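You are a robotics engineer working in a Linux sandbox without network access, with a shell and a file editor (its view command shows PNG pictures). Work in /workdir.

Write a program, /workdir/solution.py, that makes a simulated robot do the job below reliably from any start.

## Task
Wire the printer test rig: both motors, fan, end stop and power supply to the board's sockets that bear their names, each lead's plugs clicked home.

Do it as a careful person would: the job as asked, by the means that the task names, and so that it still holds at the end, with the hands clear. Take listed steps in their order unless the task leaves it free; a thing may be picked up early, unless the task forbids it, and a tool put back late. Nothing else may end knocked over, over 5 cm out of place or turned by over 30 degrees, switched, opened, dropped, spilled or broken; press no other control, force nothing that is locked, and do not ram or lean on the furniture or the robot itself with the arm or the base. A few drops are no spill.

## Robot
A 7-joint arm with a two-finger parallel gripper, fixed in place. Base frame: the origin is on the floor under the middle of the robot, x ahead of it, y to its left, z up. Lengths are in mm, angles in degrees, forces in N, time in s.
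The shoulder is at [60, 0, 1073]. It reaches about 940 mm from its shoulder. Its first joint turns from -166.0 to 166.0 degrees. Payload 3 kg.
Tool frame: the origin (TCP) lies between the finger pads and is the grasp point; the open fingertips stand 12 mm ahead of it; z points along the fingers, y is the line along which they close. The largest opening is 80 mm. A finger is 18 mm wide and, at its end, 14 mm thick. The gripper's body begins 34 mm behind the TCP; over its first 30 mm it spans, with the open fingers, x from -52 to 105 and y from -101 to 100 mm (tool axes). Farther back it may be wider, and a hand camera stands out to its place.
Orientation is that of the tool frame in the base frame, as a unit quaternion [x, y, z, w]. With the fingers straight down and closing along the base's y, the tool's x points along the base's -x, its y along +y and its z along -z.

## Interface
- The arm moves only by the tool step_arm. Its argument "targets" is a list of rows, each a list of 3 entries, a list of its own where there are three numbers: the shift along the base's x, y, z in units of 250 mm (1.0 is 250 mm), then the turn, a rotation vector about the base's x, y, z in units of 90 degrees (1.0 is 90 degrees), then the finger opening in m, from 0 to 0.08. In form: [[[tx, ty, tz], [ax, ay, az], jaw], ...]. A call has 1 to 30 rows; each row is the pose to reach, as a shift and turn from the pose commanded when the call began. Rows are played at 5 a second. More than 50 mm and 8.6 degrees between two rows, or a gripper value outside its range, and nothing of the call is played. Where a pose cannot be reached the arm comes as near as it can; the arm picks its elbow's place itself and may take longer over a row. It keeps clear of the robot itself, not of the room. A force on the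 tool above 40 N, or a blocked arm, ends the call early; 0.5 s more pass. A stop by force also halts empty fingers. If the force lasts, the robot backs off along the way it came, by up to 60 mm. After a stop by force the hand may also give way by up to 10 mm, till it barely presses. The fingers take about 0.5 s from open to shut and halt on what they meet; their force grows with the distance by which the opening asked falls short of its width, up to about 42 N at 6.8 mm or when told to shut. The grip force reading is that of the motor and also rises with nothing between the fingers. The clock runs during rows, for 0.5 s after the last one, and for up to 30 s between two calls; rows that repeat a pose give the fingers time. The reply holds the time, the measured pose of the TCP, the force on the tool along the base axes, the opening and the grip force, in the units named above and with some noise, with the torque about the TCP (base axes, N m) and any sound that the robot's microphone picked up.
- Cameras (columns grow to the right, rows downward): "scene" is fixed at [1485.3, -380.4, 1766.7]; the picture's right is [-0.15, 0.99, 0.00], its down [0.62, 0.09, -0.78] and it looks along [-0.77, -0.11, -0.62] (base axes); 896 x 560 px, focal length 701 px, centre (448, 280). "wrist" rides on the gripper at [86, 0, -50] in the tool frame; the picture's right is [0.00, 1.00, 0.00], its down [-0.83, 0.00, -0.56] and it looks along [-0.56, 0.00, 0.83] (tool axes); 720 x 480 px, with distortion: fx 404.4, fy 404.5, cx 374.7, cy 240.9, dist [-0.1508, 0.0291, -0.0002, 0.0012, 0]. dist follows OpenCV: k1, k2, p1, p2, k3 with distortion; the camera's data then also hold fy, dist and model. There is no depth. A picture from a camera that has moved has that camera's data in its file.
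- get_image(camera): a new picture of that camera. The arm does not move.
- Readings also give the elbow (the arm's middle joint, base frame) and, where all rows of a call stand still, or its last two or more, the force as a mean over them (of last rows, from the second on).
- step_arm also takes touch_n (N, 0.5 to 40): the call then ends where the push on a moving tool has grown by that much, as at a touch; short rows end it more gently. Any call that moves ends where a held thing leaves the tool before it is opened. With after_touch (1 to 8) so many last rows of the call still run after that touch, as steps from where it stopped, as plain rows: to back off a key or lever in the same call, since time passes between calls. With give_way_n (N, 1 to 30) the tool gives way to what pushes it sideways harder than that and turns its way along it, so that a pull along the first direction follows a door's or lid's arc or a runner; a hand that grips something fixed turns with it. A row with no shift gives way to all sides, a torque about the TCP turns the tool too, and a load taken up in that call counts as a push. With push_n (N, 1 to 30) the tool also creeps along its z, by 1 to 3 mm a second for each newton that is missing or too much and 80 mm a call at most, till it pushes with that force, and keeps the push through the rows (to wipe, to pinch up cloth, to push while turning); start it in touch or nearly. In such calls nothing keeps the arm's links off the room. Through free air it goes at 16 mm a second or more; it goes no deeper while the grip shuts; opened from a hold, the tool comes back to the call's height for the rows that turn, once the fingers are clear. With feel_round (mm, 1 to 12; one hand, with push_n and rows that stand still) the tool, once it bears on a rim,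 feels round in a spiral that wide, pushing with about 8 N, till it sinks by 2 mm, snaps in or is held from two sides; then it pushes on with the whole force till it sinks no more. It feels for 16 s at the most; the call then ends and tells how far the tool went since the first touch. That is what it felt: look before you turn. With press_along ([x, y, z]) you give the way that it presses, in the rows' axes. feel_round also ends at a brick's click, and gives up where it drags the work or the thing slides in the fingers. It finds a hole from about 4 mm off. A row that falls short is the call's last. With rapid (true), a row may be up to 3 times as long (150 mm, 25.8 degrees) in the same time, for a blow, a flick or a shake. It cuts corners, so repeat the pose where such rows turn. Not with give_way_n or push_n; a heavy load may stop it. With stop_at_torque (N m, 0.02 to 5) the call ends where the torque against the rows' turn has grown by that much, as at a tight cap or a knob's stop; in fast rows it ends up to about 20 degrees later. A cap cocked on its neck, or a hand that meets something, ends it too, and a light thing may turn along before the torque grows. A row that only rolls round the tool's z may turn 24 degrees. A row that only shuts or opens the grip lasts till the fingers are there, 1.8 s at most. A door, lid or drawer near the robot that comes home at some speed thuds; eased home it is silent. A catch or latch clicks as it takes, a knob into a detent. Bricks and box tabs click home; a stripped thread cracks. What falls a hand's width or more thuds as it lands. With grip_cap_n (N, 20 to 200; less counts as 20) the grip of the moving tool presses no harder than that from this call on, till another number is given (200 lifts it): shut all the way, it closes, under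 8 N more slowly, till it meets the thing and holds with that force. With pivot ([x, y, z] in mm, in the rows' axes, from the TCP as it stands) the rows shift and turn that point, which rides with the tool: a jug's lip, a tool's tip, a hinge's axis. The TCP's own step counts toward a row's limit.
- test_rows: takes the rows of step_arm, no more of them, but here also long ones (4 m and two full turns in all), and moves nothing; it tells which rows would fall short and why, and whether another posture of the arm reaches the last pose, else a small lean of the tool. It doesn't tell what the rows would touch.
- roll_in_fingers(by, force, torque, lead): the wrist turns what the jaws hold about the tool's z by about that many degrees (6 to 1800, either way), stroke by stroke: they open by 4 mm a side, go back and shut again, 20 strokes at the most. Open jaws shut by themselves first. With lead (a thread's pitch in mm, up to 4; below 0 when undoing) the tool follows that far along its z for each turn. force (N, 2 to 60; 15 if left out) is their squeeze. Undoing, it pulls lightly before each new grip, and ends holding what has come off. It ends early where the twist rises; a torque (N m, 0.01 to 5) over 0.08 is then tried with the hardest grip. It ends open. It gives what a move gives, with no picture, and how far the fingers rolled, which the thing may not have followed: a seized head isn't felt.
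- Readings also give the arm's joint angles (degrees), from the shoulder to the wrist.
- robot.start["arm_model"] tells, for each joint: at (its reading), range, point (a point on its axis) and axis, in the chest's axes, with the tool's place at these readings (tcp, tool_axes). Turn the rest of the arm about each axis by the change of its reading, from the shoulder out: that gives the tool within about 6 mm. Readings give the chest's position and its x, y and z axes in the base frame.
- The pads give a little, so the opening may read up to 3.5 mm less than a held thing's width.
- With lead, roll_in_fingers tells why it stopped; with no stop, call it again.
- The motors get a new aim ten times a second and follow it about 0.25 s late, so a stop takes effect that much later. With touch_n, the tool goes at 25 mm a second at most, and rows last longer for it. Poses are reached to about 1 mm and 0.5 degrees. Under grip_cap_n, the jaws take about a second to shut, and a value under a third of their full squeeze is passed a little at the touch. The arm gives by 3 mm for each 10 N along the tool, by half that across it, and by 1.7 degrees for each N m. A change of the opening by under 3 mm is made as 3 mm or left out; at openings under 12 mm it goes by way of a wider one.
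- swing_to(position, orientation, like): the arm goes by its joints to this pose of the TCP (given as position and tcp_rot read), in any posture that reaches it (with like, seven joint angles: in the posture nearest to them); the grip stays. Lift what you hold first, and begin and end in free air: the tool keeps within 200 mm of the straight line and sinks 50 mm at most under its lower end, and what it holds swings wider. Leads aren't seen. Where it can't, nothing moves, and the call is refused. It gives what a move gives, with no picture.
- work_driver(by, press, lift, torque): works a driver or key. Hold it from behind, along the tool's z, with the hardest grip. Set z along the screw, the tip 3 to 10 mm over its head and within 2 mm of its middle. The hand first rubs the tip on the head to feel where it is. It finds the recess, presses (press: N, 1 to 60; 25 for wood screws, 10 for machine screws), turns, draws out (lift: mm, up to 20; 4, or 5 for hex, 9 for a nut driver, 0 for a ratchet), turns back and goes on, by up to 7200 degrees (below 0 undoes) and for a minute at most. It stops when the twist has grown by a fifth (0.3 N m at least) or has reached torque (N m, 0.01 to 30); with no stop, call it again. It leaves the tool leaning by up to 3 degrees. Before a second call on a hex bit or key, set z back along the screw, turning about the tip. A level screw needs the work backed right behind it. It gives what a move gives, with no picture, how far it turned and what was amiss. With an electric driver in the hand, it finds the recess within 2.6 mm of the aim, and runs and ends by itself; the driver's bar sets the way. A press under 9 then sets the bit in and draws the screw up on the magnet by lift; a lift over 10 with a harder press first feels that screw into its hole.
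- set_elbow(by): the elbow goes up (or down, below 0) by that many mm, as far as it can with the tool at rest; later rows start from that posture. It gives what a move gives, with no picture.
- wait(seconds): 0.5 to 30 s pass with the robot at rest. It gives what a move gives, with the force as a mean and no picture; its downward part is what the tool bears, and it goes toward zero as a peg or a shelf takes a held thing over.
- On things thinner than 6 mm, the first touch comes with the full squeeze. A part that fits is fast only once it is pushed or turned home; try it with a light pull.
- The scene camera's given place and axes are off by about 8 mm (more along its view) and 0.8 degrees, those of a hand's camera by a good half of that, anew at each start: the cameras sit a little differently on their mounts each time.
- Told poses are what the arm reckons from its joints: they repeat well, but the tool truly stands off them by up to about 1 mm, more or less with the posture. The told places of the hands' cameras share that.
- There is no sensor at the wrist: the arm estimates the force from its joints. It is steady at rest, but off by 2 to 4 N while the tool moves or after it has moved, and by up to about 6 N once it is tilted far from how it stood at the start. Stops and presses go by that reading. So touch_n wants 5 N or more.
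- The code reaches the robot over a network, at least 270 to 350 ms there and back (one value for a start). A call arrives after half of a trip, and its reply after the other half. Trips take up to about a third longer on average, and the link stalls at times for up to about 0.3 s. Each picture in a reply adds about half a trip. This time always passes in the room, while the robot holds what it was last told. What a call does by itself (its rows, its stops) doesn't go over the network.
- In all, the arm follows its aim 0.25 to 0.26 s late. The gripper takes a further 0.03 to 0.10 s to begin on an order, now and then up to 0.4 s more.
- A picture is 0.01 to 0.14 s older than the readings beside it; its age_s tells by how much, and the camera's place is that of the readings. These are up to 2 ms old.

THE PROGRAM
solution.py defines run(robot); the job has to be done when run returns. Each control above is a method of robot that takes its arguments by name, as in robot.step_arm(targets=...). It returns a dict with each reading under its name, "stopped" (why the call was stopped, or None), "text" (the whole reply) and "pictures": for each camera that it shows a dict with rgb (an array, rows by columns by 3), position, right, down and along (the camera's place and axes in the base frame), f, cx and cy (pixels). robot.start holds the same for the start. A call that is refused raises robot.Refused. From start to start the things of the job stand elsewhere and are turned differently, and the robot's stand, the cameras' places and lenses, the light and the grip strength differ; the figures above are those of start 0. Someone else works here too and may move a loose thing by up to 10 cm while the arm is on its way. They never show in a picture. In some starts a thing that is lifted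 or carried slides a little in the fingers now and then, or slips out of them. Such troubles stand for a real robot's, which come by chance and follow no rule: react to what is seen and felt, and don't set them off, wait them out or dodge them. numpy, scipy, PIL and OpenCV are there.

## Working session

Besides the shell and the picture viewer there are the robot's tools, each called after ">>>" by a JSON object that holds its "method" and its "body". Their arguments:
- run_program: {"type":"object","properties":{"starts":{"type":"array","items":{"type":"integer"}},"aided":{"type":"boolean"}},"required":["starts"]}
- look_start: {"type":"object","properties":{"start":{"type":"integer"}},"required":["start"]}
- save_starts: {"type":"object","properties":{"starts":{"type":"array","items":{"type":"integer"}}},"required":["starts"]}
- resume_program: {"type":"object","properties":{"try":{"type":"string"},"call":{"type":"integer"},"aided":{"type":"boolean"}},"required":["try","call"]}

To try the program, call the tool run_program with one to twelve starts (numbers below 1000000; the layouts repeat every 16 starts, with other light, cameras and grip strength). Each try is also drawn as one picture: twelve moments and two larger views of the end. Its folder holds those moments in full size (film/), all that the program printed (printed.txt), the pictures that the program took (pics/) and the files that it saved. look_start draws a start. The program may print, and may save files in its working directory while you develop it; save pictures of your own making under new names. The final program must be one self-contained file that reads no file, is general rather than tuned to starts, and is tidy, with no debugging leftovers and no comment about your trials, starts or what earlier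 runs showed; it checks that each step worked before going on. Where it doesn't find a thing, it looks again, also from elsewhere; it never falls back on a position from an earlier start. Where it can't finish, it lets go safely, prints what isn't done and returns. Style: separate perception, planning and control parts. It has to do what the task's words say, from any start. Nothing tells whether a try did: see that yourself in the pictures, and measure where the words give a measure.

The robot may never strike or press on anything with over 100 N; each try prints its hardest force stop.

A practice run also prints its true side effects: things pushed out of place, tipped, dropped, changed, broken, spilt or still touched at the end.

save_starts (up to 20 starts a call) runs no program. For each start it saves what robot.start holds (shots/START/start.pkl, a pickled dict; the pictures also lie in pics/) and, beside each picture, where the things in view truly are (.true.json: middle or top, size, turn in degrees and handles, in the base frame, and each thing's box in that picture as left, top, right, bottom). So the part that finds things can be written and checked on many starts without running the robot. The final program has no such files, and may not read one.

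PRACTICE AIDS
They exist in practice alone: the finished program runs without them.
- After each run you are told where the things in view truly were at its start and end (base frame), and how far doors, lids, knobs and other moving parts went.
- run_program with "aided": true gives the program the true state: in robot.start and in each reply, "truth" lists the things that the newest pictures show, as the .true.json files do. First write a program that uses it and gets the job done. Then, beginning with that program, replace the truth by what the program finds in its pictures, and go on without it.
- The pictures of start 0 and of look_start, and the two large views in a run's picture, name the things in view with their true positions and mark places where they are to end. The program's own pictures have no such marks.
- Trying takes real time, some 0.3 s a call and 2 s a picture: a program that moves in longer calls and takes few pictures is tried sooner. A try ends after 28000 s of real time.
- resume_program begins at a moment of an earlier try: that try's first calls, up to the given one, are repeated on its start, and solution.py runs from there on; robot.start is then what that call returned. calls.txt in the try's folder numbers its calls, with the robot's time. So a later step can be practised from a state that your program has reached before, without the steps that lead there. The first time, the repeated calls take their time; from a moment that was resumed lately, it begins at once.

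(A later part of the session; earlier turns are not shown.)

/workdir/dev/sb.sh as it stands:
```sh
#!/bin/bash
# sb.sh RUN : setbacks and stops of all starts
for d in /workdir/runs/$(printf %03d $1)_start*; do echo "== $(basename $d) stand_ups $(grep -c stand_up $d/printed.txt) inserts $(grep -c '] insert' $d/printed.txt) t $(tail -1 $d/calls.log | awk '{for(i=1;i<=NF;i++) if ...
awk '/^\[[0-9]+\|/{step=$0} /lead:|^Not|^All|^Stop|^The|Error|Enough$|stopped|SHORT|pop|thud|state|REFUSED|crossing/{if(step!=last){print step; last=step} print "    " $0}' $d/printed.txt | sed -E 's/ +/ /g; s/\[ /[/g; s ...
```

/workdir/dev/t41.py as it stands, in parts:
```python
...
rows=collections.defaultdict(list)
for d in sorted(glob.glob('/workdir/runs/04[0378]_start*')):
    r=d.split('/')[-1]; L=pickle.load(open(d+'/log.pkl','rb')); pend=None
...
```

>>> {"method": "run_program", "body": {"starts": [80,96,65,77,68,71,74,79], "aided": true}}

```text
start 80: the program ran to its end; ended at 882 s after 470 calls; force stops 0; side effects: none; picture: runs/049_start80/film.png
truly, at the start (base frame, mm): green motor lead middle [735.0, -179.0, 884.0]; green plug middle [744.0, -102.0, 885.0], turned -169.0 degrees; green plug middle [697.0, -113.0, 885.0], turned -169.0 degrees; red fan lead middle [728.0, -249.0, 883.0]; red plug middle [679.0, -190.0, 886.0], turned -121.0 degrees; red plug middle [655.0, -231.0, 885.0], turned -124.0 degrees; yellow power lead middle [422.0, -678.0, 883.0]; yellow plug middle [401.0, -604.0, 885.0], turned -146.0 degrees; yellow plug middle [361.0, -631.0, 885.0], turned -146.0 degrees; white switch lead middle [316.0, -638.0, 883.0]; white plug middle [259.0, -582.0, 885.0], turned -106.0 degrees; white plug middle [246.0, -628.0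, 885.0], turned -106.0 degrees; blue motor lead middle [208.0, -751.0, 883.0]; blue plug middle [192.0, -676.0, 885.0], turned -150.0 degrees; blue plug middle [151.0, -700.0, 885.0], turned -150.0 degrees
truly, at the end (base frame, mm): green motor lead middle [534.0, -416.0, 952.0]; green plug middle [523.0, -343.0, 915.0], turned -135.0 degrees; green plug middle [532.0, -451.0, 950.0], turned 45.0 degrees; red fan lead middle [507.0, -428.0, 953.0]; red plug middle [472.0, -484.0, 914.0], turned -135.0 degrees; red plug middle [501.0, -366.0, 916.0], turned -137.0 degrees; yellow power lead middle [596.0, -335.0, 939.0]; yellow plug middle [548.0, -320.0, 915.0], turned -135.0 degrees; yellow plug middle [609.0, -286.0, 940.0], turned 45.0 degrees; white switch lead middle [462.0, -456.0, 950.0]; white plug middle [478.0, -389.0, 915.0], turned -135.0 degrees; white plug middle [409.0, -456.0, 914.0], turned -135.0 degrees; blue motor lead middle [525.0, -425.0, 971.0]; blue plug middle [454.0, -412.0, 915.0], turned -134.0 degrees; blue plug middle [589.0, -395.0, 949.0], turned -135.0 degrees; glass wash jar middle [679.0, -509.0, 925.0], turned -135.0 degrees
truly, parts that move: frame corner screw turns from 0 (shut) to 1440 (open) degrees: 0 at the start, 0 to 0 on the way, 0 at the end
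                                                                                                                                                                                                                                                                                                                                                                                                                                                                                                                                                                                                                                                                                                                                                                                                                                                                                                                                                                                                                                                                                                                                                                                                                                                                                                                                                                                                                                                                                                                                                                                                                                                                                                                                                                                                                                                                                                                                                                                                                                                                                                                                                                                                                                                                                                                                                                                                                                                                                                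                                                                                                  .

start 96: the program ran to its end; ended at 910 s after 499 calls; force stops 0; side effects: none; picture: runs/049_start96/film.png
truly, at the start (base frame, mm): green motor lead middle [735.0, -179.0, 884.0]; green plug middle [744.0, -102.0, 885.0], turned -169.0 degrees; green plug middle [697.0, -113.0, 885.0], turned -169.0 degrees; red fan lead middle [728.0, -249.0, 883.0]; red plug middle [679.0, -190.0, 886.0], turned -121.0 degrees; red plug middle [655.0, -231.0, 885.0], turned -124.0 degrees; yellow power lead middle [422.0, -678.0, 883.0]; yellow plug middle [401.0, -604.0, 885.0], turned -146.0 degrees; yellow plug middle [361.0, -631.0, 885.0], turned -146.0 degrees; white switch lead middle [317.0, -638.0, 883.0]; white plug middle [259.0, -582.0, 885.0], turned -106.0 degrees; white plug middle [246.0, -628.0, 885.0], turned -106.0 degrees; blue motor lead middle [208.0, -751.0, 883.0]; blue plug middle [192.0, -676.0, 885.0], turned -150.0 degrees; blue plug middle [151.0, -700.0, 885.0], turned -150.0 degrees
truly, at the end (base frame, mm): green motor lead middle [546.0, -412.0, 956.0]; green plug middle [524.0, -344.0, 915.0], turned -135.0 degrees; green plug middle [532.0, -452.0, 950.0], turned 46.0 degrees; red fan lead middle [510.0, -432.0, 947.0]; red plug middle [472.0, -484.0, 914.0], turned -134.0 degrees; red plug middle [501.0, -366.0, 915.0], turned -136.0 degrees; yellow power lead middle [596.0, -334.0, 942.0]; yellow plug middle [547.0, -319.0, 915.0], turned -135.0 degrees; yellow plug middle [609.0, -286.0, 940.0], turned 45.0 degrees; white switch lead middle [458.0, -458.0, 949.0]; white plug middle [477.0, -389.0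, 915.0], turned -135.0 degrees; white plug middle [409.0, -455.0, 914.0], turned -135.0 degrees; blue motor lead middle [521.0, -422.0, 967.0]; blue plug middle [454.0, -413.0, 915.0], turned -135.0 degrees; blue plug middle [589.0, -396.0, 950.0], turned -135.0 degrees; glass wash jar middle [679.0, -509.0, 925.0], turned -135.0 degrees
truly, parts that move: frame corner screw turns from 0 (shut) to 1440 (open) degrees: 0 at the start, 0 to 0 on the way, 0 at the end
                                                                                                                                                                                                                                                                                                                                                                                                                                                                                                                                                                                                                                                                                                                                                                                                                                                                                                                                                                                                                                                                                                                                                                                                                                                                                                                                                                                                                                                                                                                                                                                                                                                                                                                                                                                                                                                                                                                                                                                                    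                                                                                                                                                                                                                                                                                                                                                                                                                                                                                                                                                                                              .

start 65: the program ran to its end; ended at 834 s after 447 calls; force stops 0; side effects: none; picture: runs/049_start65/film.png
truly, at the start (base frame, mm): green motor lead middle [880.0, 287.0, 883.0]; green plug middle [817.0, 332.0, 885.0], turned -108.0 degrees; green plug middle [803.0, 286.0, 885.0], turned -108.0 degrees; red fan lead middle [808.0, 249.0, 883.0]; red plug middle [737.0, 283.0, 885.0], turned -93.0 degrees; red plug middle [734.0, 235.0, 885.0], turned -93.0 degrees; yellow power lead middle [745.0, -272.0, 883.0]; yellow plug middle [690.0, -255.0, 885.0], turned -116.0 degrees; yellow plug middle [669.0, -298.0, 885.0], turned -116.0 degrees; white switch lead middle [845.0, -304.0, 883.0]; white plug middle [770.0, -289.0, 885.0], turned -84.0 degrees; white plug middle [775.0, -336.0, 885.0], turned -84.0 degrees; blue motor lead middle [745.0, -406.0, 883.0]; blue plug middle [669.0, -415.0, 885.0], turned -65.0 degrees; blue plug middle [689.0, -459.0, 885.0], turned -65.0 degrees
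truly, at the end (base frame, mm): green motor lead middle [781.0, -13.0, 944.0]; green plug middle [795.0, -43.0, 950.0], turned -90.0 degrees; green plug middle [713.0, 28.0, 915.0], turned -90.0 degrees; red fan lead middle [769.0, -44.0, 944.0]; red plug middle [777.0, -109.0, 914.0], turned -90.0 degrees; red plug middle [714.0, -4.0, 915.0], turned -91.0 degrees; yellow power lead middle [753.0, 92.0, 944.0]; yellow plug middle [712.0, 61.0, 915.0], turned -90.0 degrees; yellow plug middle [732.0, 129.0, 940.0], turned -90.0 degrees; white switch lead middle [738.0, -94.0, 974.0]; white plug middle [712.0, -38.0, 915.0], turned -90.0 degrees; white plug middle [712.0, -133.0, 914.0], turned -90.0 degrees; blue motor lead middle [768.0, -30.0, 965.0]; blue plug middle [713.0, -71.0, 915.0], turned -90.0 degrees; blue plug middle [797.0, 37.0, 950.0], turned -90.0 degrees; glass wash jar middle [940.0, 20.0, 925.0], turned -90.0 degrees
truly, parts that move: frame corner screw turns from 0 (shut) to 1440 (open) degrees: 0 at the start, 0 to 0 on the way, 0 at the end
                                                                                                                                                                                                                                                                                                                                                                                                                                                                                                                                                                                                                                                                                                                                                                                                                                                                                                                                                                                                                                                                                                                                                                                                                                                                                                                                                             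                                                                                                                                                                                                                                                                                                                                                                                                                                                                                                                                                                                                                                                                                                                                                                                                                                                                                                                                                                                                                                                                                                                                                                                                                                     .

start 77: the program ran to its end; ended at 1111 s after 564 calls; force stops 0; side effects: none; picture: runs/049_start77/film.png
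truly, at the start (base frame, mm): green motor lead middle [748.0, 412.0, 883.0]; green plug middle [671.0, 410.0, 885.0], turned -70.0 degrees; green plug middle [687.0, 365.0, 885.0], turned -70.0 degrees; red fan lead middle [776.0, 268.0, 883.0]; red plug middle [703.0, 293.0, 885.0], turned -91.0 degrees; red plug middle [703.0, 245.0, 885.0], turned -91.0 degrees; yellow power lead middle [635.0, -220.0, 883.0]; yellow plug middle [564.0, -192.0, 885.0], turned -94.0 degrees; yellow plug middle [561.0, -240.0, 885.0], turned -94.0 degrees; white switch lead middle [658.0, -323.0, 883.0]; white plug middle [604.0, -308.0, 885.0], turned -118.0 degrees; white plug middle [582.0, -351.0, 885.0], turned -118.0 degrees; blue motor lead middle [717.0, -401.0, 883.0]; blue plug middle [665.0, -345.0, 886.0], turned -119.0 degrees; blue plug middle [642.0, -387.0, 885.0], turned -119.0 degrees
truly, at the end (base frame, mm): green motor lead middle [685.0, 29.0, 955.0]; green plug middle [697.0, 7.0, 950.0], turned -90.0 degrees; green plug middle [613.0, 78.0, 915.0], turned -91.0 degrees; red fan lead middle [655.0, -8.0, 927.0]; red plug middle [614.0, 45.0, 915.0], turned -91.0 degrees; red plug middle [675.0, -59.0, 915.0], turned 90.0 degrees; yellow power lead middle [655.0, 123.0, 968.0]; yellow plug middle [612.0, 111.0, 915.0], turned -90.0 degrees; yellow plug middle [634.0, 178.0, 941.0], turned 90.0 degrees; white switch lead middle [645.0, -15.0, 953.0]; white plug middle [614.0, 12.0, 916.0], turned -90.0 degrees; white plug middle [611.0, -83.0, 914.0], turned -90.0 degrees; blue motor lead middle [656.0, 26.0, 960.0]; blue plug middle [696.0, 87.0, 950.0], turned 90.0 degrees; blue plug middle [614.0, -20.0, 915.0], turned -90.0 degrees; glass wash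 jar middle [840.0, 70.0, 925.0], turned -90.0 degrees
truly, parts that move: frame corner screw turns from 0 (shut) to 1440 (open) degrees: 0 at the start, 0 to 0 on the way, 0 at the end
                                                                                                                                                                                                                                                                                                                                                                                                                                                                                                                                                                                                                                                                                                                                                                                                                                                                                                                                                                                                                                                                                                                                                                                                                                                                                                                                                                                                                                                                                                                                                                                                                                                                                                                                                                                                                                                                                                                                                                                                                                                                                                                                                                                                                                                                                                  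                                                                                                                                                                                                                                                                                                .

start 68: the program ran to its end; ended at 880 s after 461 calls; force stops 0; side effects: none; picture: runs/049_start68/film.png
truly, at the start (base frame, mm): green motor lead middle [614.0, 295.0, 883.0]; green plug middle [559.0, 349.0, 885.0], turned -117.0 degrees; green plug middle [538.0, 307.0, 885.0], turned -117.0 degrees; red fan lead middle [613.0, 216.0, 883.0]; red plug middle [547.0, 255.0, 885.0], turned -103.0 degrees; red plug middle [536.0, 208.0, 885.0], turned -103.0 degrees; yellow power lead middle [556.0, -276.0, 883.0]; yellow plug middle [481.0, -259.0, 885.0], turned -85.0 degrees; yellow plug middle [485.0, -306.0, 885.0], turned -85.0 degrees; white switch lead middle [629.0, -308.0, 883.0]; white plug middle [553.0, -319.0, 885.0], turned -64.0 degrees; white plug middle [573.0, -362.0, 885.0], turned -64.0 degrees; blue motor lead middle [630.0, -462.0, 883.0]; blue plug middle [570.0, -415.0, 885.0], turned -110.0 degrees; blue plug middle [553.0, -460.0, 885.0], turned -110.0 degrees; glass wash jar middle [740.0, 20.0, 925.0], turned -90.0 degrees
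truly, at the end (base frame, mm): green motor lead middle [582.0, -22.0, 956.0]; green plug middle [595.0, -43.0, 950.0], turned -90.0 degrees; green plug middle [513.0, 28.0, 915.0], turned -90.0 degrees; red fan lead middle [568.0, -44.0, 948.0]; red plug middle [577.0, -109.0, 914.0], turned -90.0 degrees; red plug middle [513.0, -5.0, 915.0], turned -91.0 degrees; yellow power lead middle [558.0, 84.0, 948.0]; yellow plug middle [513.0, 61.0, 915.0], turned -90.0 degrees; yellow plug middle [532.0, 128.0, 940.0], turned 90.0 degrees; white switch lead middle [552.0, -97.0, 958.0]; white plug middle [513.0, -38.0, 915.0], turned -90.0 degrees; white plug middle [513.0, -133.0, 914.0], turned -90.0 degrees; blue motor lead middle [569.0, -30.0, 963.0]; blue plug middle [513.0, -71.0, 915.0], turned -89.0 degrees; blue plug middle [597.0, 37.0, 950.0], turned -90.0 degrees; glass wash jar middle [740.0, 20.0, 925.0], turned -90.0 degrees
truly, parts that move: frame corner screw turns from 0 (shut) to 1440 (open) degrees: 0 at the start, 0 to 0 on the way, 0 at the end
                                                                                                                                                                                                                                                                                                                                                                                                                                                                                                                                                                                                                                                                                                                                                                                                                                                                                                                                                                                                                                                                                                                                                                                                                                                                                                                                                              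                                                                                                                                                                                                                                                                                                                                                                                                                                                                                                                                                                                                                                                                                                                                                                                                                                                                                                                                                                                                                                                                                                                                                                                                                                    .

start 71: the program ran to its end; ended at 923 s after 479 calls; force stops 0; side effects: none; picture: runs/049_start71/film.png
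truly, at the start (base frame, mm): green motor lead middle [778.0, 259.0, 883.0]; green plug middle [723.0, 311.0, 885.0], turned -116.0 degrees; green plug middle [702.0, 268.0, 885.0], turned -116.0 degrees; red fan lead middle [654.0, 221.0, 883.0]; red plug middle [583.0, 251.0, 885.0], turned -95.0 degrees; red plug middle [580.0, 203.0, 885.0], turned -95.0 degrees; yellow power lead middle [749.0, -300.0, 883.0]; yellow plug middle [673.0, -292.0, 885.0], turned -78.0 degrees; yellow plug middle [683.0, -339.0, 885.0], turned -78.0 degrees; white switch lead middle [660.0, -448.0, 883.0]; white plug middle [597.0, -405.0, 885.0], turned -108.0 degrees; white plug middle [584.0, -450.0, 885.0], turned -105.0 degrees; blue motor lead middle [686.0, -512.0, 883.0]; blue plug middle [612.0, -509.0, 885.0], turned -74.0 degrees; blue plug middle [619.0, -547.0, 885.0], turned -78.0 degrees
truly, at the end (base frame, mm): green motor lead middle [684.0, -71.0, 956.0]; green plug middle [697.0, -93.0, 950.0], turned -90.0 degrees; green plug middle [613.0, -22.0, 915.0], turned -90.0 degrees; red fan lead middle [667.0, -93.0, 948.0]; red plug middle [677.0, -159.0, 914.0], turned -88.0 degrees; red plug middle [613.0, -55.0, 915.0], turned -91.0 degrees; yellow power lead middle [652.0, 36.0, 942.0]; yellow plug middle [612.0, 11.0, 915.0], turned -90.0 degrees; yellow plug middle [630.0, 78.0, 940.0], turned 90.0 degrees; white switch lead middle [650.0, -137.0, 949.0]; white plug middle [613.0, -88.0, 915.0], turned -90.0 degrees; white plug middle [612.0, -183.0, 914.0], turned -90.0 degrees; blue motor lead middle [666.0, -80.0, 967.0]; blue plug middle [613.0, -121.0, 915.0], turned -90.0 degrees; blue plug middle [695.0, -13.0, 950.0], turned -90.0 degrees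; glass wash jar middle [840.0, -30.0, 925.0], turned -90.0 degrees
truly, parts that move: frame corner screw turns from 0 (shut) to 1440 (open) degrees: 0 at the start, 0 to 0 on the way, 0 at the end
                                                                                                                                                                                                                                                                                                                                                                                                                                                                                                                                                                                                                                                                                                                                                                                                                                                                                                                                                                                                                                                                                                                                                                                                                                                                                                                                                                                                                                                                                                                                                                                                                                                                                                                                                                                                                                                                                                                                                                                                                                                                                                                                                                                                                                                                                     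                                                                                                                                                                                                                                                                                                             .

start 74: the program ran to its end; ended at 1013 s after 535 calls; force stops 0; side effects: none; picture: runs/049_start74/film.png
truly, at the start (base frame, mm): green motor lead middle [788.0, 383.0, 883.0]; green plug middle [728.0, 431.0, 885.0], turned -111.0 degrees; green plug middle [711.0, 386.0, 885.0], turned -111.0 degrees; red fan lead middle [684.0, 356.0, 883.0]; red plug middle [613.0, 390.0, 885.0], turned -91.0 degrees; red plug middle [612.0, 342.0, 885.0], turned -91.0 degrees; yellow power lead middle [838.0, -139.0, 883.0]; yellow plug middle [763.0, -118.0, 885.0], turned -86.0 degrees; yellow plug middle [767.0, -166.0, 885.0], turned -86.0 degrees; white switch lead middle [734.0, -274.0, 883.0]; white plug middle [683.0, -212.0, 885.0], turned -125.0 degrees; white plug middle [662.0, -255.0, 885.0], turned -124.0 degrees; blue motor lead middle [801.0, -321.0, 883.0]; blue plug middle [726.0, -330.0, 886.0], turned -65.0 degrees; blue plug middle [744.0, -375.0, 885.0], turned -62.0 degrees
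truly, at the end (base frame, mm): green motor lead middle [728.0, 70.0, 956.0]; green plug middle [747.0, 57.0, 950.0], turned -90.0 degrees; green plug middle [664.0, 127.0, 915.0], turned -90.0 degrees; red fan lead middle [716.0, 53.0, 956.0]; red plug middle [726.0, -9.0, 914.0], turned -89.0 degrees; red plug middle [663.0, 95.0, 915.0], turned -91.0 degrees; yellow power lead middle [710.0, 183.0, 946.0]; yellow plug middle [663.0, 161.0, 915.0], turned -90.0 degrees; yellow plug middle [683.0, 228.0, 940.0], turned 90.0 degrees; white switch lead middle [696.0, 0.0, 957.0]; white plug middle [663.0, 63.0, 915.0], turned -90.0 degrees; white plug middle [661.0, -33.0, 914.0], turned -90.0 degrees; blue motor lead middle [714.0, 70.0, 971.0]; blue plug middle [663.0, 30.0, 915.0], turned -89.0 degrees; blue plug middle [747.0, 137.0, 950.0], turned -91.0 degrees; glass wash jar middle [890.0, 120.0, 925.0], turned -90.0 degrees
truly, parts that move: frame corner screw turns from 0 (shut) to 1440 (open) degrees: 0 at the start, 0 to 0 on the way, 0 at the end
                                                                                                                                                                                                                                                                                                                                                                                                                                                                                                                                                                                                                                                                                                                                                                                                                                                                                                                                                                                                                                                                                                                                                                                                                                                                                                                                                                    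                                                                                                                                                                                                                                                                                                                                                                                                                                                                                                                                                                                                                                                                                                                                                                                                                                                                                                                                                                                                                                                                                                                                                                                                                              .

start 79: the program ran to its end; ended at 908 s after 480 calls; force stops 0; side effects: none; picture: runs/049_start79/film.png
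truly, at the start (base frame, mm): green motor lead middle [731.0, 334.0, 883.0]; green plug middle [654.0, 337.0, 885.0], turned -75.0 degrees; green plug middle [667.0, 291.0, 885.0], turned -75.0 degrees; red fan lead middle [649.0, 212.0, 883.0]; red plug middle [600.0, 271.0, 885.0], turned -122.0 degrees; red plug middle [575.0, 231.0, 885.0], turned -122.0 degrees; yellow power lead middle [677.0, -259.0, 883.0]; yellow plug middle [601.0, -246.0, 885.0], turned -82.0 degrees; yellow plug middle [608.0, -293.0, 885.0], turned -82.0 degrees; white switch lead middle [752.0, -376.0, 883.0]; white plug middle [689.0, -333.0, 885.0], turned -106.0 degrees; white plug middle [675.0, -379.0, 885.0], turned -106.0 degrees; blue motor lead middle [686.0, -502.0, 883.0]; blue plug middle [626.0, -455.0, 885.0], turned -110.0 degrees; blue plug middle [609.0, -500.0, 885.0], turned -110.0 degrees; frame corner screw middle [820.0, -128.0, 902.0], turned to 0.0 degrees (shut 0.0, open 1440.0)
truly, at the end (base frame, mm): green motor lead middle [683.0, -13.0, 943.0]; green plug middle [697.0, -43.0, 950.0], turned -90.0 degrees; green plug middle [613.0, 28.0, 915.0], turned -90.0 degrees; red fan lead middle [668.0, -43.0, 944.0]; red plug middle [676.0, -109.0, 914.0], turned -89.0 degrees; red plug middle [613.0, -5.0, 915.0], turned -91.0 degrees; yellow power lead middle [660.0, 78.0, 949.0]; yellow plug middle [613.0, 61.0, 915.0], turned -90.0 degrees; yellow plug middle [634.0, 128.0, 940.0], turned 90.0 degrees; white switch lead middle [637.0, -77.0, 941.0]; white plug middle [613.0, -38.0, 915.0], turned -90.0 degrees; white plug middle [612.0, -133.0, 914.0], turned 90.0 degrees; blue motor lead middle [668.0, -29.0, 964.0]; blue plug middle [613.0, -71.0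, 915.0], turned -89.0 degrees; blue plug middle [696.0, 37.0, 950.0], turned -90.0 degrees; glass wash jar middle [840.0, 20.0, 925.0], turned -90.0 degrees
truly, parts that move: frame corner screw turns from 0 (shut) to 1440 (open) degrees: 0 at the start, 0 to 0 on the way, 0 at the end
                                                                                                                                                                                                                                                                                                                                                                                                                                                                                                                                                                                                                                                                                                                                                                                                                                                                                                                                                                                                                                                                                                                                                                                                                                                                                                                                                                                                                                                                                                                                                                                                                                                                                                                                                                                                                                                                                                                                                                                                                                                                                                                                                                                           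                                                                                                                                                                                                                                                                                                                                                                                                       .
```

```bash
cd /workdir; dev/sb.sh 49 24 | grep -v crossing; cd dev; sed -i "s/04\[0378\]_start/049_start/" t41.py; python3 t41.py 'board FAN' | cut -c1-110
```

```text
== 049_start65 stand_ups 9 inserts 10 t 833.7
[439|826] check white 
 All ten plugs have clicked home.
== 049_start68 stand_ups 12 inserts 10 t 879.3
[451|866] check white 
 All ten plugs have clicked home.
== 049_start71 stand_ups 11 inserts 10 t 921.9
[471|914] check white 
 All ten plugs have clicked home.
== 049_start74 stand_ups 14 inserts 11 t 1012.5
[274|524] pick yellow POWER SUPPLY
 [286] [36.6 187.5 56.] F [-0.8 -0.7 0.3] w 0.6 0.1 STOP2 the held thing left the t
 power lead: STOP2 the held thing left the t
[525|999] check white 
 state Y MOTOR hidden
 All ten plugs have clicked home.
== 049_start77 stand_ups 11 inserts 11 t 1109.9
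[323|637] pick blue X MOTOR
 X motor lead: the plug has slid in the fingers
[457|904] pick white END STOP
 [469] [41.5 -144.2 53.3] F [-0.5 -1.3 0.5] w 1.6 0.0 STOP3 the held thing left the t
 end stop lead: STOP3 the held thing left the t
[477|942] pick white END STOP
 end stop lead: the plug has slid in the fingers
[554|1094] check white 
 All ten plugs have clicked home.
== 049_start79 stand_ups 11 inserts 10 t 907.6
[472|898] check white 
 All ten plugs have clicked home.
== 049_start80 stand_ups 10 inserts 10 t 881.0
[10|16] pick green board Y MOTOR
[462|874] check white 
 state Y MOTOR hidden
 All ten plugs have clicked home.
== 049_start96 stand_ups 13 inserts 10 t 909.6
[10|15] pick green board Y MOTOR
[489|896] check white 
 All ten plugs have clicked home.
board Y MOTOR [(92, 137, 41)] 8 median [ 81.5 159.5  39. ] std [15. 30.  8.]
board FAN [(72, 144, 41)] 8 median [ 58.  113.5  47. ] std [10. 11.  1.]
board POWER [(50, 195, 0), (92, 137, 41)] 8 median [ 30.  190.   20.5] std [5. 3. 3.]
board X MOTOR [(78, -225, 0), (15, -225, 0)] 8 median [  55. -198.    8.] std [ 2. 10.  1.]
board END STOP [(58, -210, 0), (0, -205, 0)] 8 median [  57.  -194.5    8.5] std [13. 16.  3.]
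board FAN
   049.65 [33, 29, -192] [65, 111, 47] [65, 112, 47]
   049.68 [39, 28, -194] [60, 113, 47] [60, 113, 47]
   049.71 [26, 30, -189] [64, 112, 47] [64, 113, 47]
   049.74 [62, 3, -200] [47, 141, 48] [47, 141, 47]
   049.77 [46, -16, -196] [56, 116, 47] [56, 116, 47]
   049.79 [38, 28, -194] [65, 118, 47] [65, 119, 47]
   049.80 [32, -1, -195] [45, 114, 49] [45, 114, 50]
   049.96 [32, 0, -193] [40, 101, 48] [38, 101, 48]
```

```bash
cd /workdir; cat src/b1_percept.py src/b3_held.py
```

```text
# ======================================================================================================
# Perception
# ======================================================================================================

BENCH_HEIGHT = 880                              # only where the search for the rig begins


def ramp(value, lo, hi):
    return np.clip((value - lo) / (hi - lo), 0, 1)


def camera_pose(picture):
    u, _, vt = np.linalg.svd(np.array([picture['right'], picture['down'], picture['along']]).T)
    return Pose(u @ vt, picture['position'])


class View:
    """A picture with its camera, placed in the working frame."""

    def __init__(self, picture, frame=Pose(), mount=Pose(), gains=(1, 1, 1)):
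        self.told = camera_pose(picture)
        self.pose = frame.inv @ self.told @ mount
        self.focal = np.array([picture['f'], picture.get('fy', picture['f'])])
        self.centre = np.array([picture['cx'], picture['cy']])
        self.dist = np.asarray(picture.get('dist', np.zeros(5)), float)
        self.rgb = np.asarray(picture['rgb'], np.float32) * np.float32(gains)
        self.size = np.array(self.rgb.shape[1::-1])
        self.maps = {}
        self.free = np.ones(self.rgb.shape[:2], np.float32)
        self.tool = None

    def add_hand(self, tool, opening):
        """Notes where the hand was, and that its fingers hide a part of the picture."""
        self.tool = tool
        links = [box(-12, 12, opening / 2, opening / 2 + 45, -45, -16) * [1, side, 1] for side in (1, -1)]
        for block in finger_blocks(opening) + links:
            outline = cv2.convexHull(np.int32(self.project(tool(skin(np.sort(block, axis=0), 8)))))
            cv2.fillConvexPoly(self.free, outline, 0)
        self.free = cv2.erode(self.free, np.ones((9, 9), np.uint8))

    def pixels_of(self, local):
        """Where points of the camera's own frame show."""
        x, y = (local[..., k] / np.maximum(local[..., 2], 1.0) for k in (0, 1))
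        k1, k2, p1, p2, k3 = self.dist
        r = np.minimum(x * x + y * y, 2.5)
        gain = 1 + r * (k1 + r * (k2 + r * k3))
        bent = [x * gain + 2 * p1 * x * y + p2 * (r + 2 * x * x), y * gain + p1 * (r + 2 * y * y) + 2 * p2 * x * y]
        return np.stack(bent, -1) * self.focal + self.centre

    def project(self, points):
        return self.pixels_of(self.pose.inv(points))

    def rays(self, pixels):
        matrix = np.array([[self.focal[0], 0, self.centre[0]], [0, self.focal[1], self.centre[1]], [0, 0, 1]])
        flat = cv2.undistortPointsIter(np.asarray(pixels, float).reshape(-1, 1, 2), matrix, self.dist, None, None,
                                       (cv2.TERM_CRITERIA_COUNT, 12, 0))[:, 0]
        rays = np.c_[flat, np.ones(len(flat))] @ self.pose.R.T
        return rays / norm(rays, axis=1, keepdims=True)

    def scale(self, point):
        """Pixels to the millimetre at that point."""
        return self.focal[0] / max(1.0, self.pose.inv(point)[2])

    def shows(self, points, border=5):
        pixels = self.project(points)
        return ((pixels > border) & (pixels < self.size - border)).all(-1)

    @staticmethod
    def read(image, pixels):
        flat = np.float32(pixels).reshape(-1, 2)
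        padded = np.resize(flat, (len(flat) // 1000 + 1, 1000, 2))
        values = cv2.remap(image, padded, None, cv2.INTER_LINEAR).reshape(-1, *image.shape[2:])
        return values[:len(flat)].reshape(pixels.shape[:-1] + image.shape[2:])

    def sample(self, image, points):
        return self.read(image, self.project(points))

    def colour(self, name):
        """How much each pixel looks like that colour, from 0 to 1."""
        if name not in self.maps:
            soft = cv2.GaussianBlur(self.rgb, (0, 0), 0.7)
            hue, _, value = cv2.split(cv2.cvtColor(soft, cv2.COLOR_RGB2HSV))
            vivid = (value - soft.min(2)) / (value + 6)
            light = value / np.median(value)

            def near(middle, half):
                return ramp(abs(wrap(hue - middle)), half + 6, half - 6)

            self.maps = {
                'red': near(358, 17) * ramp(vivid, 0.36, 0.58),
                'yellow': near(46, 14) * ramp(vivid, 0.54, 0.72),
                'green': near(130, 45) * ramp(vivid, 0.2, 0.4),
                'blue': near(220, 28) * ramp(vivid, 0.3, 0.52),
                'white': ramp(vivid, 0.25, 0.15) * ramp(light, 0.55, 0.8),
                'black': ramp(light, 0.5, 0.25) * ramp(vivid, 0.7, 0.45),
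                'board': near(150, 50) * ramp(vivid, 0.1, 0.25) * ramp(light, 1.3, 0.9),
            }
            # Where a blue or green edge blurs into the wood, it looks white.
            self.maps['white'] *= 1 - cv2.dilate(np.maximum(self.maps['blue'], self.maps['green']), np.ones((5, 5)))
        return self.maps[name]


# ---- the rig

def top_points(block, step, inset=0.0):
    x, y = (np.linspace(lo + inset, hi - inset, max(2, int((hi - lo) / step))) for lo, hi in block.T[:2])
    return np.stack(np.meshgrid(x, y, block[1, 2]), -1).reshape(-1, 3)


def rig_marks():
    """Points of the rig, in groups: the colour that they have and the group's weight."""
    def tops(colour):
        return np.concatenate([top_points(PARTS[n], 9, 1.5) for n, s in SOCKETS.items() if s.colour == colour])

    board = PARTS['board']
    around = top_points(board + [[-16, -16, 0], [16, 16, 0]], 12)
    return [('board', top_points(board, 14, 6), 1.5), ('board', around[box_distance(around, board) > 10], -1.0),
            ('red', tops('red'), 1.0), ('yellow', tops('yellow'), 1.0), ('white', tops('white'), 1.0),
            ('white', top_points(PARTS['supply'], 20, 5), 0.7), ('black', top_points(PARTS['fan'], 12, 5), 0.5)]


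RIG_MARKS = rig_marks()


def rig_pose(x, y, z, yaw):
    return Pose(turn(Z, yaw), (x, y, z))


def rig_search(view, around, reach, steps, blur):
    """The best (x, y, z, yaw) of the rig on a grid, and its score."""
    axes = [middle + np.arange(-half, half + 1e-6, step) for middle, half, step in zip(around, reach, steps)]
    places = np.stack(np.meshgrid(*axes[:3]), -1).reshape(-1, 1, 3)
    sigma = blur * view.scale(around[:3])
    maps = {name: cv2.GaussianBlur(view.colour(name), (0, 0), sigma) for name, _, _ in RIG_MARKS}
    scores = np.array([sum(weight * view.sample(maps[name], places + points @ turn(Z, yaw).T).mean(1)
                           for name, points, weight in RIG_MARKS) for yaw in axes[3]])
    i, j = np.unravel_index(np.argmax(scores), scores.shape)
    return np.r_[places[j, 0], axes[3][i]], scores[i, j]


def spot_rig(view):
    """The rig's rough (x, y, z, yaw) in the base frame from one picture, or None."""
    x, y = np.meshgrid(np.arange(-300, 1100, 5.0), np.arange(-1000, 1000, 5.0))
    plan = view.sample(view.colour('board'), np.stack([x, y, np.full_like(x, BENCH_HEIGHT + 15)], -1))
    plan = cv2.GaussianBlur(plan, (0, 0), 6) - cv2.GaussianBlur(plan, (0, 0), 16)
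    found = []
    for _ in range(4):
        k = np.unravel_index(np.argmax(plan), plan.shape)
        guess, _ = rig_search(view, [x[k], y[k], BENCH_HEIGHT, 0], (32, 32, 0, 180), (8, 8, 1, 8), 5)
        found.append(rig_search(view, guess, (9, 9, 20, 6), (3, 3, 10, 2), 2))
        plan[np.hypot(x - x[k], y - y[k]) < 90] = -1
    guess, score = max(found, key=lambda f: f[1])
    return guess if score > 2.7 else None


def find_mouth(view, name, place, reach):
    """The middle of a socket's mouth near that place, on the level of it, or None."""
    step, socket = 0.25, SOCKETS[name]
    def grid(half):
        return np.meshgrid(*(np.arange(-round(h / step), round(h / step) + 1) * step for h in half), indexing='ij')

    x, y = grid((7, 8.75))
    outside = np.maximum(abs(x) - socket.mouth[0] / 2, abs(y) - socket.mouth[1] / 2)
    template = np.float32(ramp(outside, -0.5, 0.8))
    x, y = grid((7 + reach, 8.75 + reach))
    points = place(np.stack([x, y, np.zeros_like(x)], -1) + socket.top)
    if not view.shows(points).all():
        return None
    mix = {'white': (0.3, 0.4, 0.3), 'red': (1, -0.7, 0), 'yellow': (0.5, 0.5, -0.9)}[socket.colour]
    match = cv2.matchTemplate(view.sample(view.rgb, points) @ np.float32(mix), template, cv2.TM_CCOEFF_NORMED)
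    i, j = np.unravel_index(np.argmax(match), match.shape)
    if match[i, j] < 0.72 or not (0 < i < match.shape[0] - 1 and 0 < j < match.shape[1] - 1):
        return None
    shift = [k + (a - c) / (2 * (a - 2 * b + c)) for k, (a, b, c) in ((i, match[i - 1:i + 2, j]), (j, match[i, j - 1:j + 2]))]
    return place(np.r_[np.array(shift) * step - reach, 0] + socket.top)


def survey_rig(pictures, guess):
    """The rig's frame, the hand camera's error on its mount and its colour gains; None if they don't fit."""
    views = [View(picture) for picture in pictures]
    places = [rig_pose(*rig_search(view, guess, (24, 24, 12, 3), (3, 3, 12, 1.5), 2)[0]) for view in views]
    state = np.r_[guess, np.zeros(6)]
    for reach in (7, 3):
        seen = []
        for view, place in zip(views, places):
            for name, socket in SOCKETS.items():
                mouth = find_mouth(view, name, place, reach)
                if mouth is not None:
                    seen.append((view, socket, view.project(mouth)))
        if len(seen) < 4 * len(views):
            return None

        def misses(s):
            rig, mount = rig_pose(*s[:4]), Pose.of(s[4:])
            return np.concatenate([view.pixels_of((view.told @ mount).inv(rig(socket.top))) - pixel
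                                   for view, socket, pixel in seen] + [s[4:7] / 30, s[7:] / 3])

        fit = least_squares(misses, state, loss='soft_l1', f_scale=0.4)
        state = fit.x
        places = [rig_pose(*state[:4])] * len(views)
        for view in views:
            view.pose = view.told @ Pose.of(state[4:])
    if np.median(abs(fit.fun)) > 0.6:
        return None
    rims = [view.sample(view.rgb, places[0](socket.top + np.array([[-5.8, 0, 0], [5.8, 0, 0]])))
            for view, socket, _ in seen if socket.colour == 'white']
    rims = np.concatenate(rims)
    tint = np.median(rims / rims.mean(1, keepdims=True), 0)
    return places[0], Pose.of(state[4:]), 1 / tint


# ---- a plug between the pads

def slipped(held, x, y, z, degrees):
    """A held plug after a shift and a turn about its middle."""
    R = turn(Y, degrees)
    middle = held(PLUG_MIDDLE)
    return Pose(R, middle + [x, y, z] - R @ middle) @ held


def can_be_held(held):
    return pad_patch(held)[1] > 3 and -130 < stand_angle(held) < 130


Outline = namedtuple('Outline', 'points normals radii worth any_colour')


class HeldPlug:
    """Fits a plug's outline to the edges in a view of the hand; a state is a slip from the expected pose."""

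    def __init__(self, view, lead, expected, width, doubt):
        self.view, self.model, self.expected, self.width = view, PlugModel(lead), expected, width
        self.doubt = np.array([doubt[0], 2, doubt[0], doubt[1]])
        self.slopes = {}
        for sigma in (1.6, 0.8):
            soft = cv2.GaussianBlur(np.sqrt(view.rgb + 8), (0, 0), sigma)
            self.slopes[sigma] = [cv2.Sobel(soft, cv2.CV_32F, *order) * sigma / 8 for order in ((1, 0), (0, 1))]
        hue = cv2.GaussianBlur(view.rgb + 6, (0, 0), 0.8)
        hue /= hue.sum(2, keepdims=True)
        own = np.median(view.sample(hue, view.tool(expected(skin(box(-4, 4, -1, 1, -14, -6), 2)))), 0)
        self.alike = np.float32(ramp(norm(hue - own, axis=2), 0.04 + 0.5 * norm(own - 1 / 3), 0.015 + 0.2 * norm(own - 1 / 3)))

    def edge_strength(self, sigma, pixels, outline):
        """How clearly the plug ends at those pixels; the last but one axis runs along the outline."""
        right, down = (self.view.read(slope, pixels) for slope in self.slopes[sigma])
        inside = np.maximum(self.view.read(self.alike, pixels - 2.5 * sigma * outline.normals), outline.any_colour)
        return norm(right * outline.normals[:, :1] + down * outline.normals[:, 1:], axis=-1) * (0.25 + 0.75 * inside)

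    def outline(self, held):
        """The edges of the silhouette and of the body's nearest face: tool-frame points, outward in the picture."""
        view = self.view
        pieces = list(held(self.model.cores[:3]))
        towards = held.R[:, :2].T @ (CAMERA_AT - held.p) * abs(held.R[1, 1::-1])
        side = np.argmax(abs(towards))
        pieces.append(pieces[0][self.model.cores[0][:, side] * towards[side] > 0])
        radii = self.model.radii[[0, 1, 2, 0]]
        shapes, scale = [view.project(view.tool(piece)) for piece in pieces], view.scale(view.tool(held.p))
        rows = []
        for k, (piece, shape) in enumerate(zip(pieces, shapes)):
            order = cv2.convexHull(np.float32(shape), returnPoints=False)[:, 0]
            for i, j in zip(order, np.roll(order, -1)):
                edge = shape[j] - shape[i]
                if norm(edge) < 3 or (k == 3 and abs(edge[1]) > abs(edge[0])):
                    continue
                count = int(norm(edge) / 3) + 1
                along = (np.arange(count)[:, None] + 0.5) / count
                normal = edge[::-1] * [1, -1] / norm(edge)
                pixels = shape[i] + along * edge + normal * radii[k] * scale
                bare = pixels[:, 1] < view.size[1] - 6
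                for m in {0, 1, 2} - {k} if k < 3 else ():
                    bare &= outline_distance(pixels, shapes[m]) > (radii[m] + 0.5) * scale
                rows += [(*point, *normal, radii[k], k) for point in (piece[i] + along * (piece[j] - piece[i]))[bare]]
        points, normals, radii, piece = np.split(np.array(rows), [3, 5, 6], axis=1)
        middle, half = held(PLUG_MIDDLE)[1], self.width / 2 - radii[:, 0]
        pinched = (piece[:, 0] == 0) & (abs(normals[:, 0]) > 0.7) & (abs(points[:, 0]) < 10) & (points[:, 2] < 12.5)
        points[pinched, 1] = np.clip(points[:, 1], middle - half, middle + half)[pinched]
        return Outline(points, normals, radii, np.where(pinched, 0.3, 1.0), (piece[:, 0] == 2) | (normals[:, 1] > 0.7))

    def shown(self, points, outline):
        local = self.view.pose.inv(self.view.tool(points))
        return self.view.pixels_of(local) + outline.normals * outline.radii * self.view.focal[0] / local[..., 2:]

    def unlikeliness(self, states):
        return np.log1p(((states / self.doubt) ** 2).sum(-1))

    def search(self):
        """The best states on a coarse grid, one for each of three ranges of the angle."""
        view = self.view
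        shifts = np.stack(np.meshgrid(np.arange(-8, 8.1, 1.0), (-1, 0, 1), np.arange(-8.25, 8.3, 0.75)), -1).reshape(-1, 1, 3)
        inside = np.concatenate([skin(box(-5, 5, -3, 3, -17, -3), 5), skin(box(-1, 1, -1, 1, 1, 5), 2)])
        best = []
        for degrees in np.arange(-35, 36, 5):
            held = slipped(self.expected, 0, 0, 0, degrees)
            outline = self.outline(held)
            strength = self.edge_strength(1.6, self.shown(outline.points + shifts, outline), outline)
            states = np.c_[shifts[:, 0], np.full(len(shifts), degrees)]
            score = np.average(strength / (strength + 0.35), 1, outline.worth) - 0.012 * self.unlikeliness(states)
            score += 0.25 * view.sample(self.alike, view.tool(held(inside) + shifts)).mean(1)
            best.append((score.max(), *states[np.argmax(score)]))
        return [np.array(max(best[k:k + 5])[1:]) for k in (0, 5, 10)]

    def refine(self, state):
        """The state near that one whose outline lies on edges, and the share that does, less where its colour goes on."""
        for reach in (5, 4, 3, 2):
            steps = np.arange(-reach, reach + 0.01, 0.2)[:, None]
            held = slipped(self.expected, *state)
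            outline = self.outline(held)
            pixels = self.shown(outline.points, outline)
            strength = self.edge_strength(0.8, pixels + steps[:, None] * outline.normals, outline)
            peak = np.argmax(strength * (1 - 0.25 * (steps / reach) ** 2), 0)
            height = strength[peak, np.arange(len(peak))]
            weight = outline.worth * (abs(steps[peak, 0]) < reach - 0.1) * height / (height + 0.3)
            edges, own = pixels + steps[peak] * outline.normals, held.inv(outline.points)

            def misses(s):
                off = ((self.shown(slipped(self.expected, *s)(own), outline) - edges) * outline.normals).sum(1)
                return np.r_[off * weight, s / self.doubt * 0.5]

            fit = least_squares(misses, state, loss='soft_l1', f_scale=0.3, xtol=1e-3)
            state = fit.x
        share = np.average((abs(fit.fun[:-4]) < 0.7 * weight) & (height > 0.15), weights=outline.worth)
        beyond = self.view.read(self.alike, edges + 7 * outline.normals)
        return state, share - 0.25 * np.average(beyond, weights=1e-6 + (outline.worth > 0.5) * (outline.normals[:, 1] < 0.5))


def find_held(view, lead, expected, width, doubt):
    """The pose of the plug in the tool frame, which may be off the expected one by about doubt (mm, degrees)."""
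    plug = HeldPlug(view, lead, expected, width, doubt)
    fits = [plug.refine(state) for state in [np.zeros(4)] + plug.search()]
    fits = [fit for fit in fits if can_be_held(slipped(expected, *fit[0]))] + [(np.zeros(4), 0.3)]
    state, score = max(fits, key=lambda fit: fit[1] - 0.04 * plug.unlikeliness(fit[0]))
    return Sighting(slipped(expected, *state), score)
```

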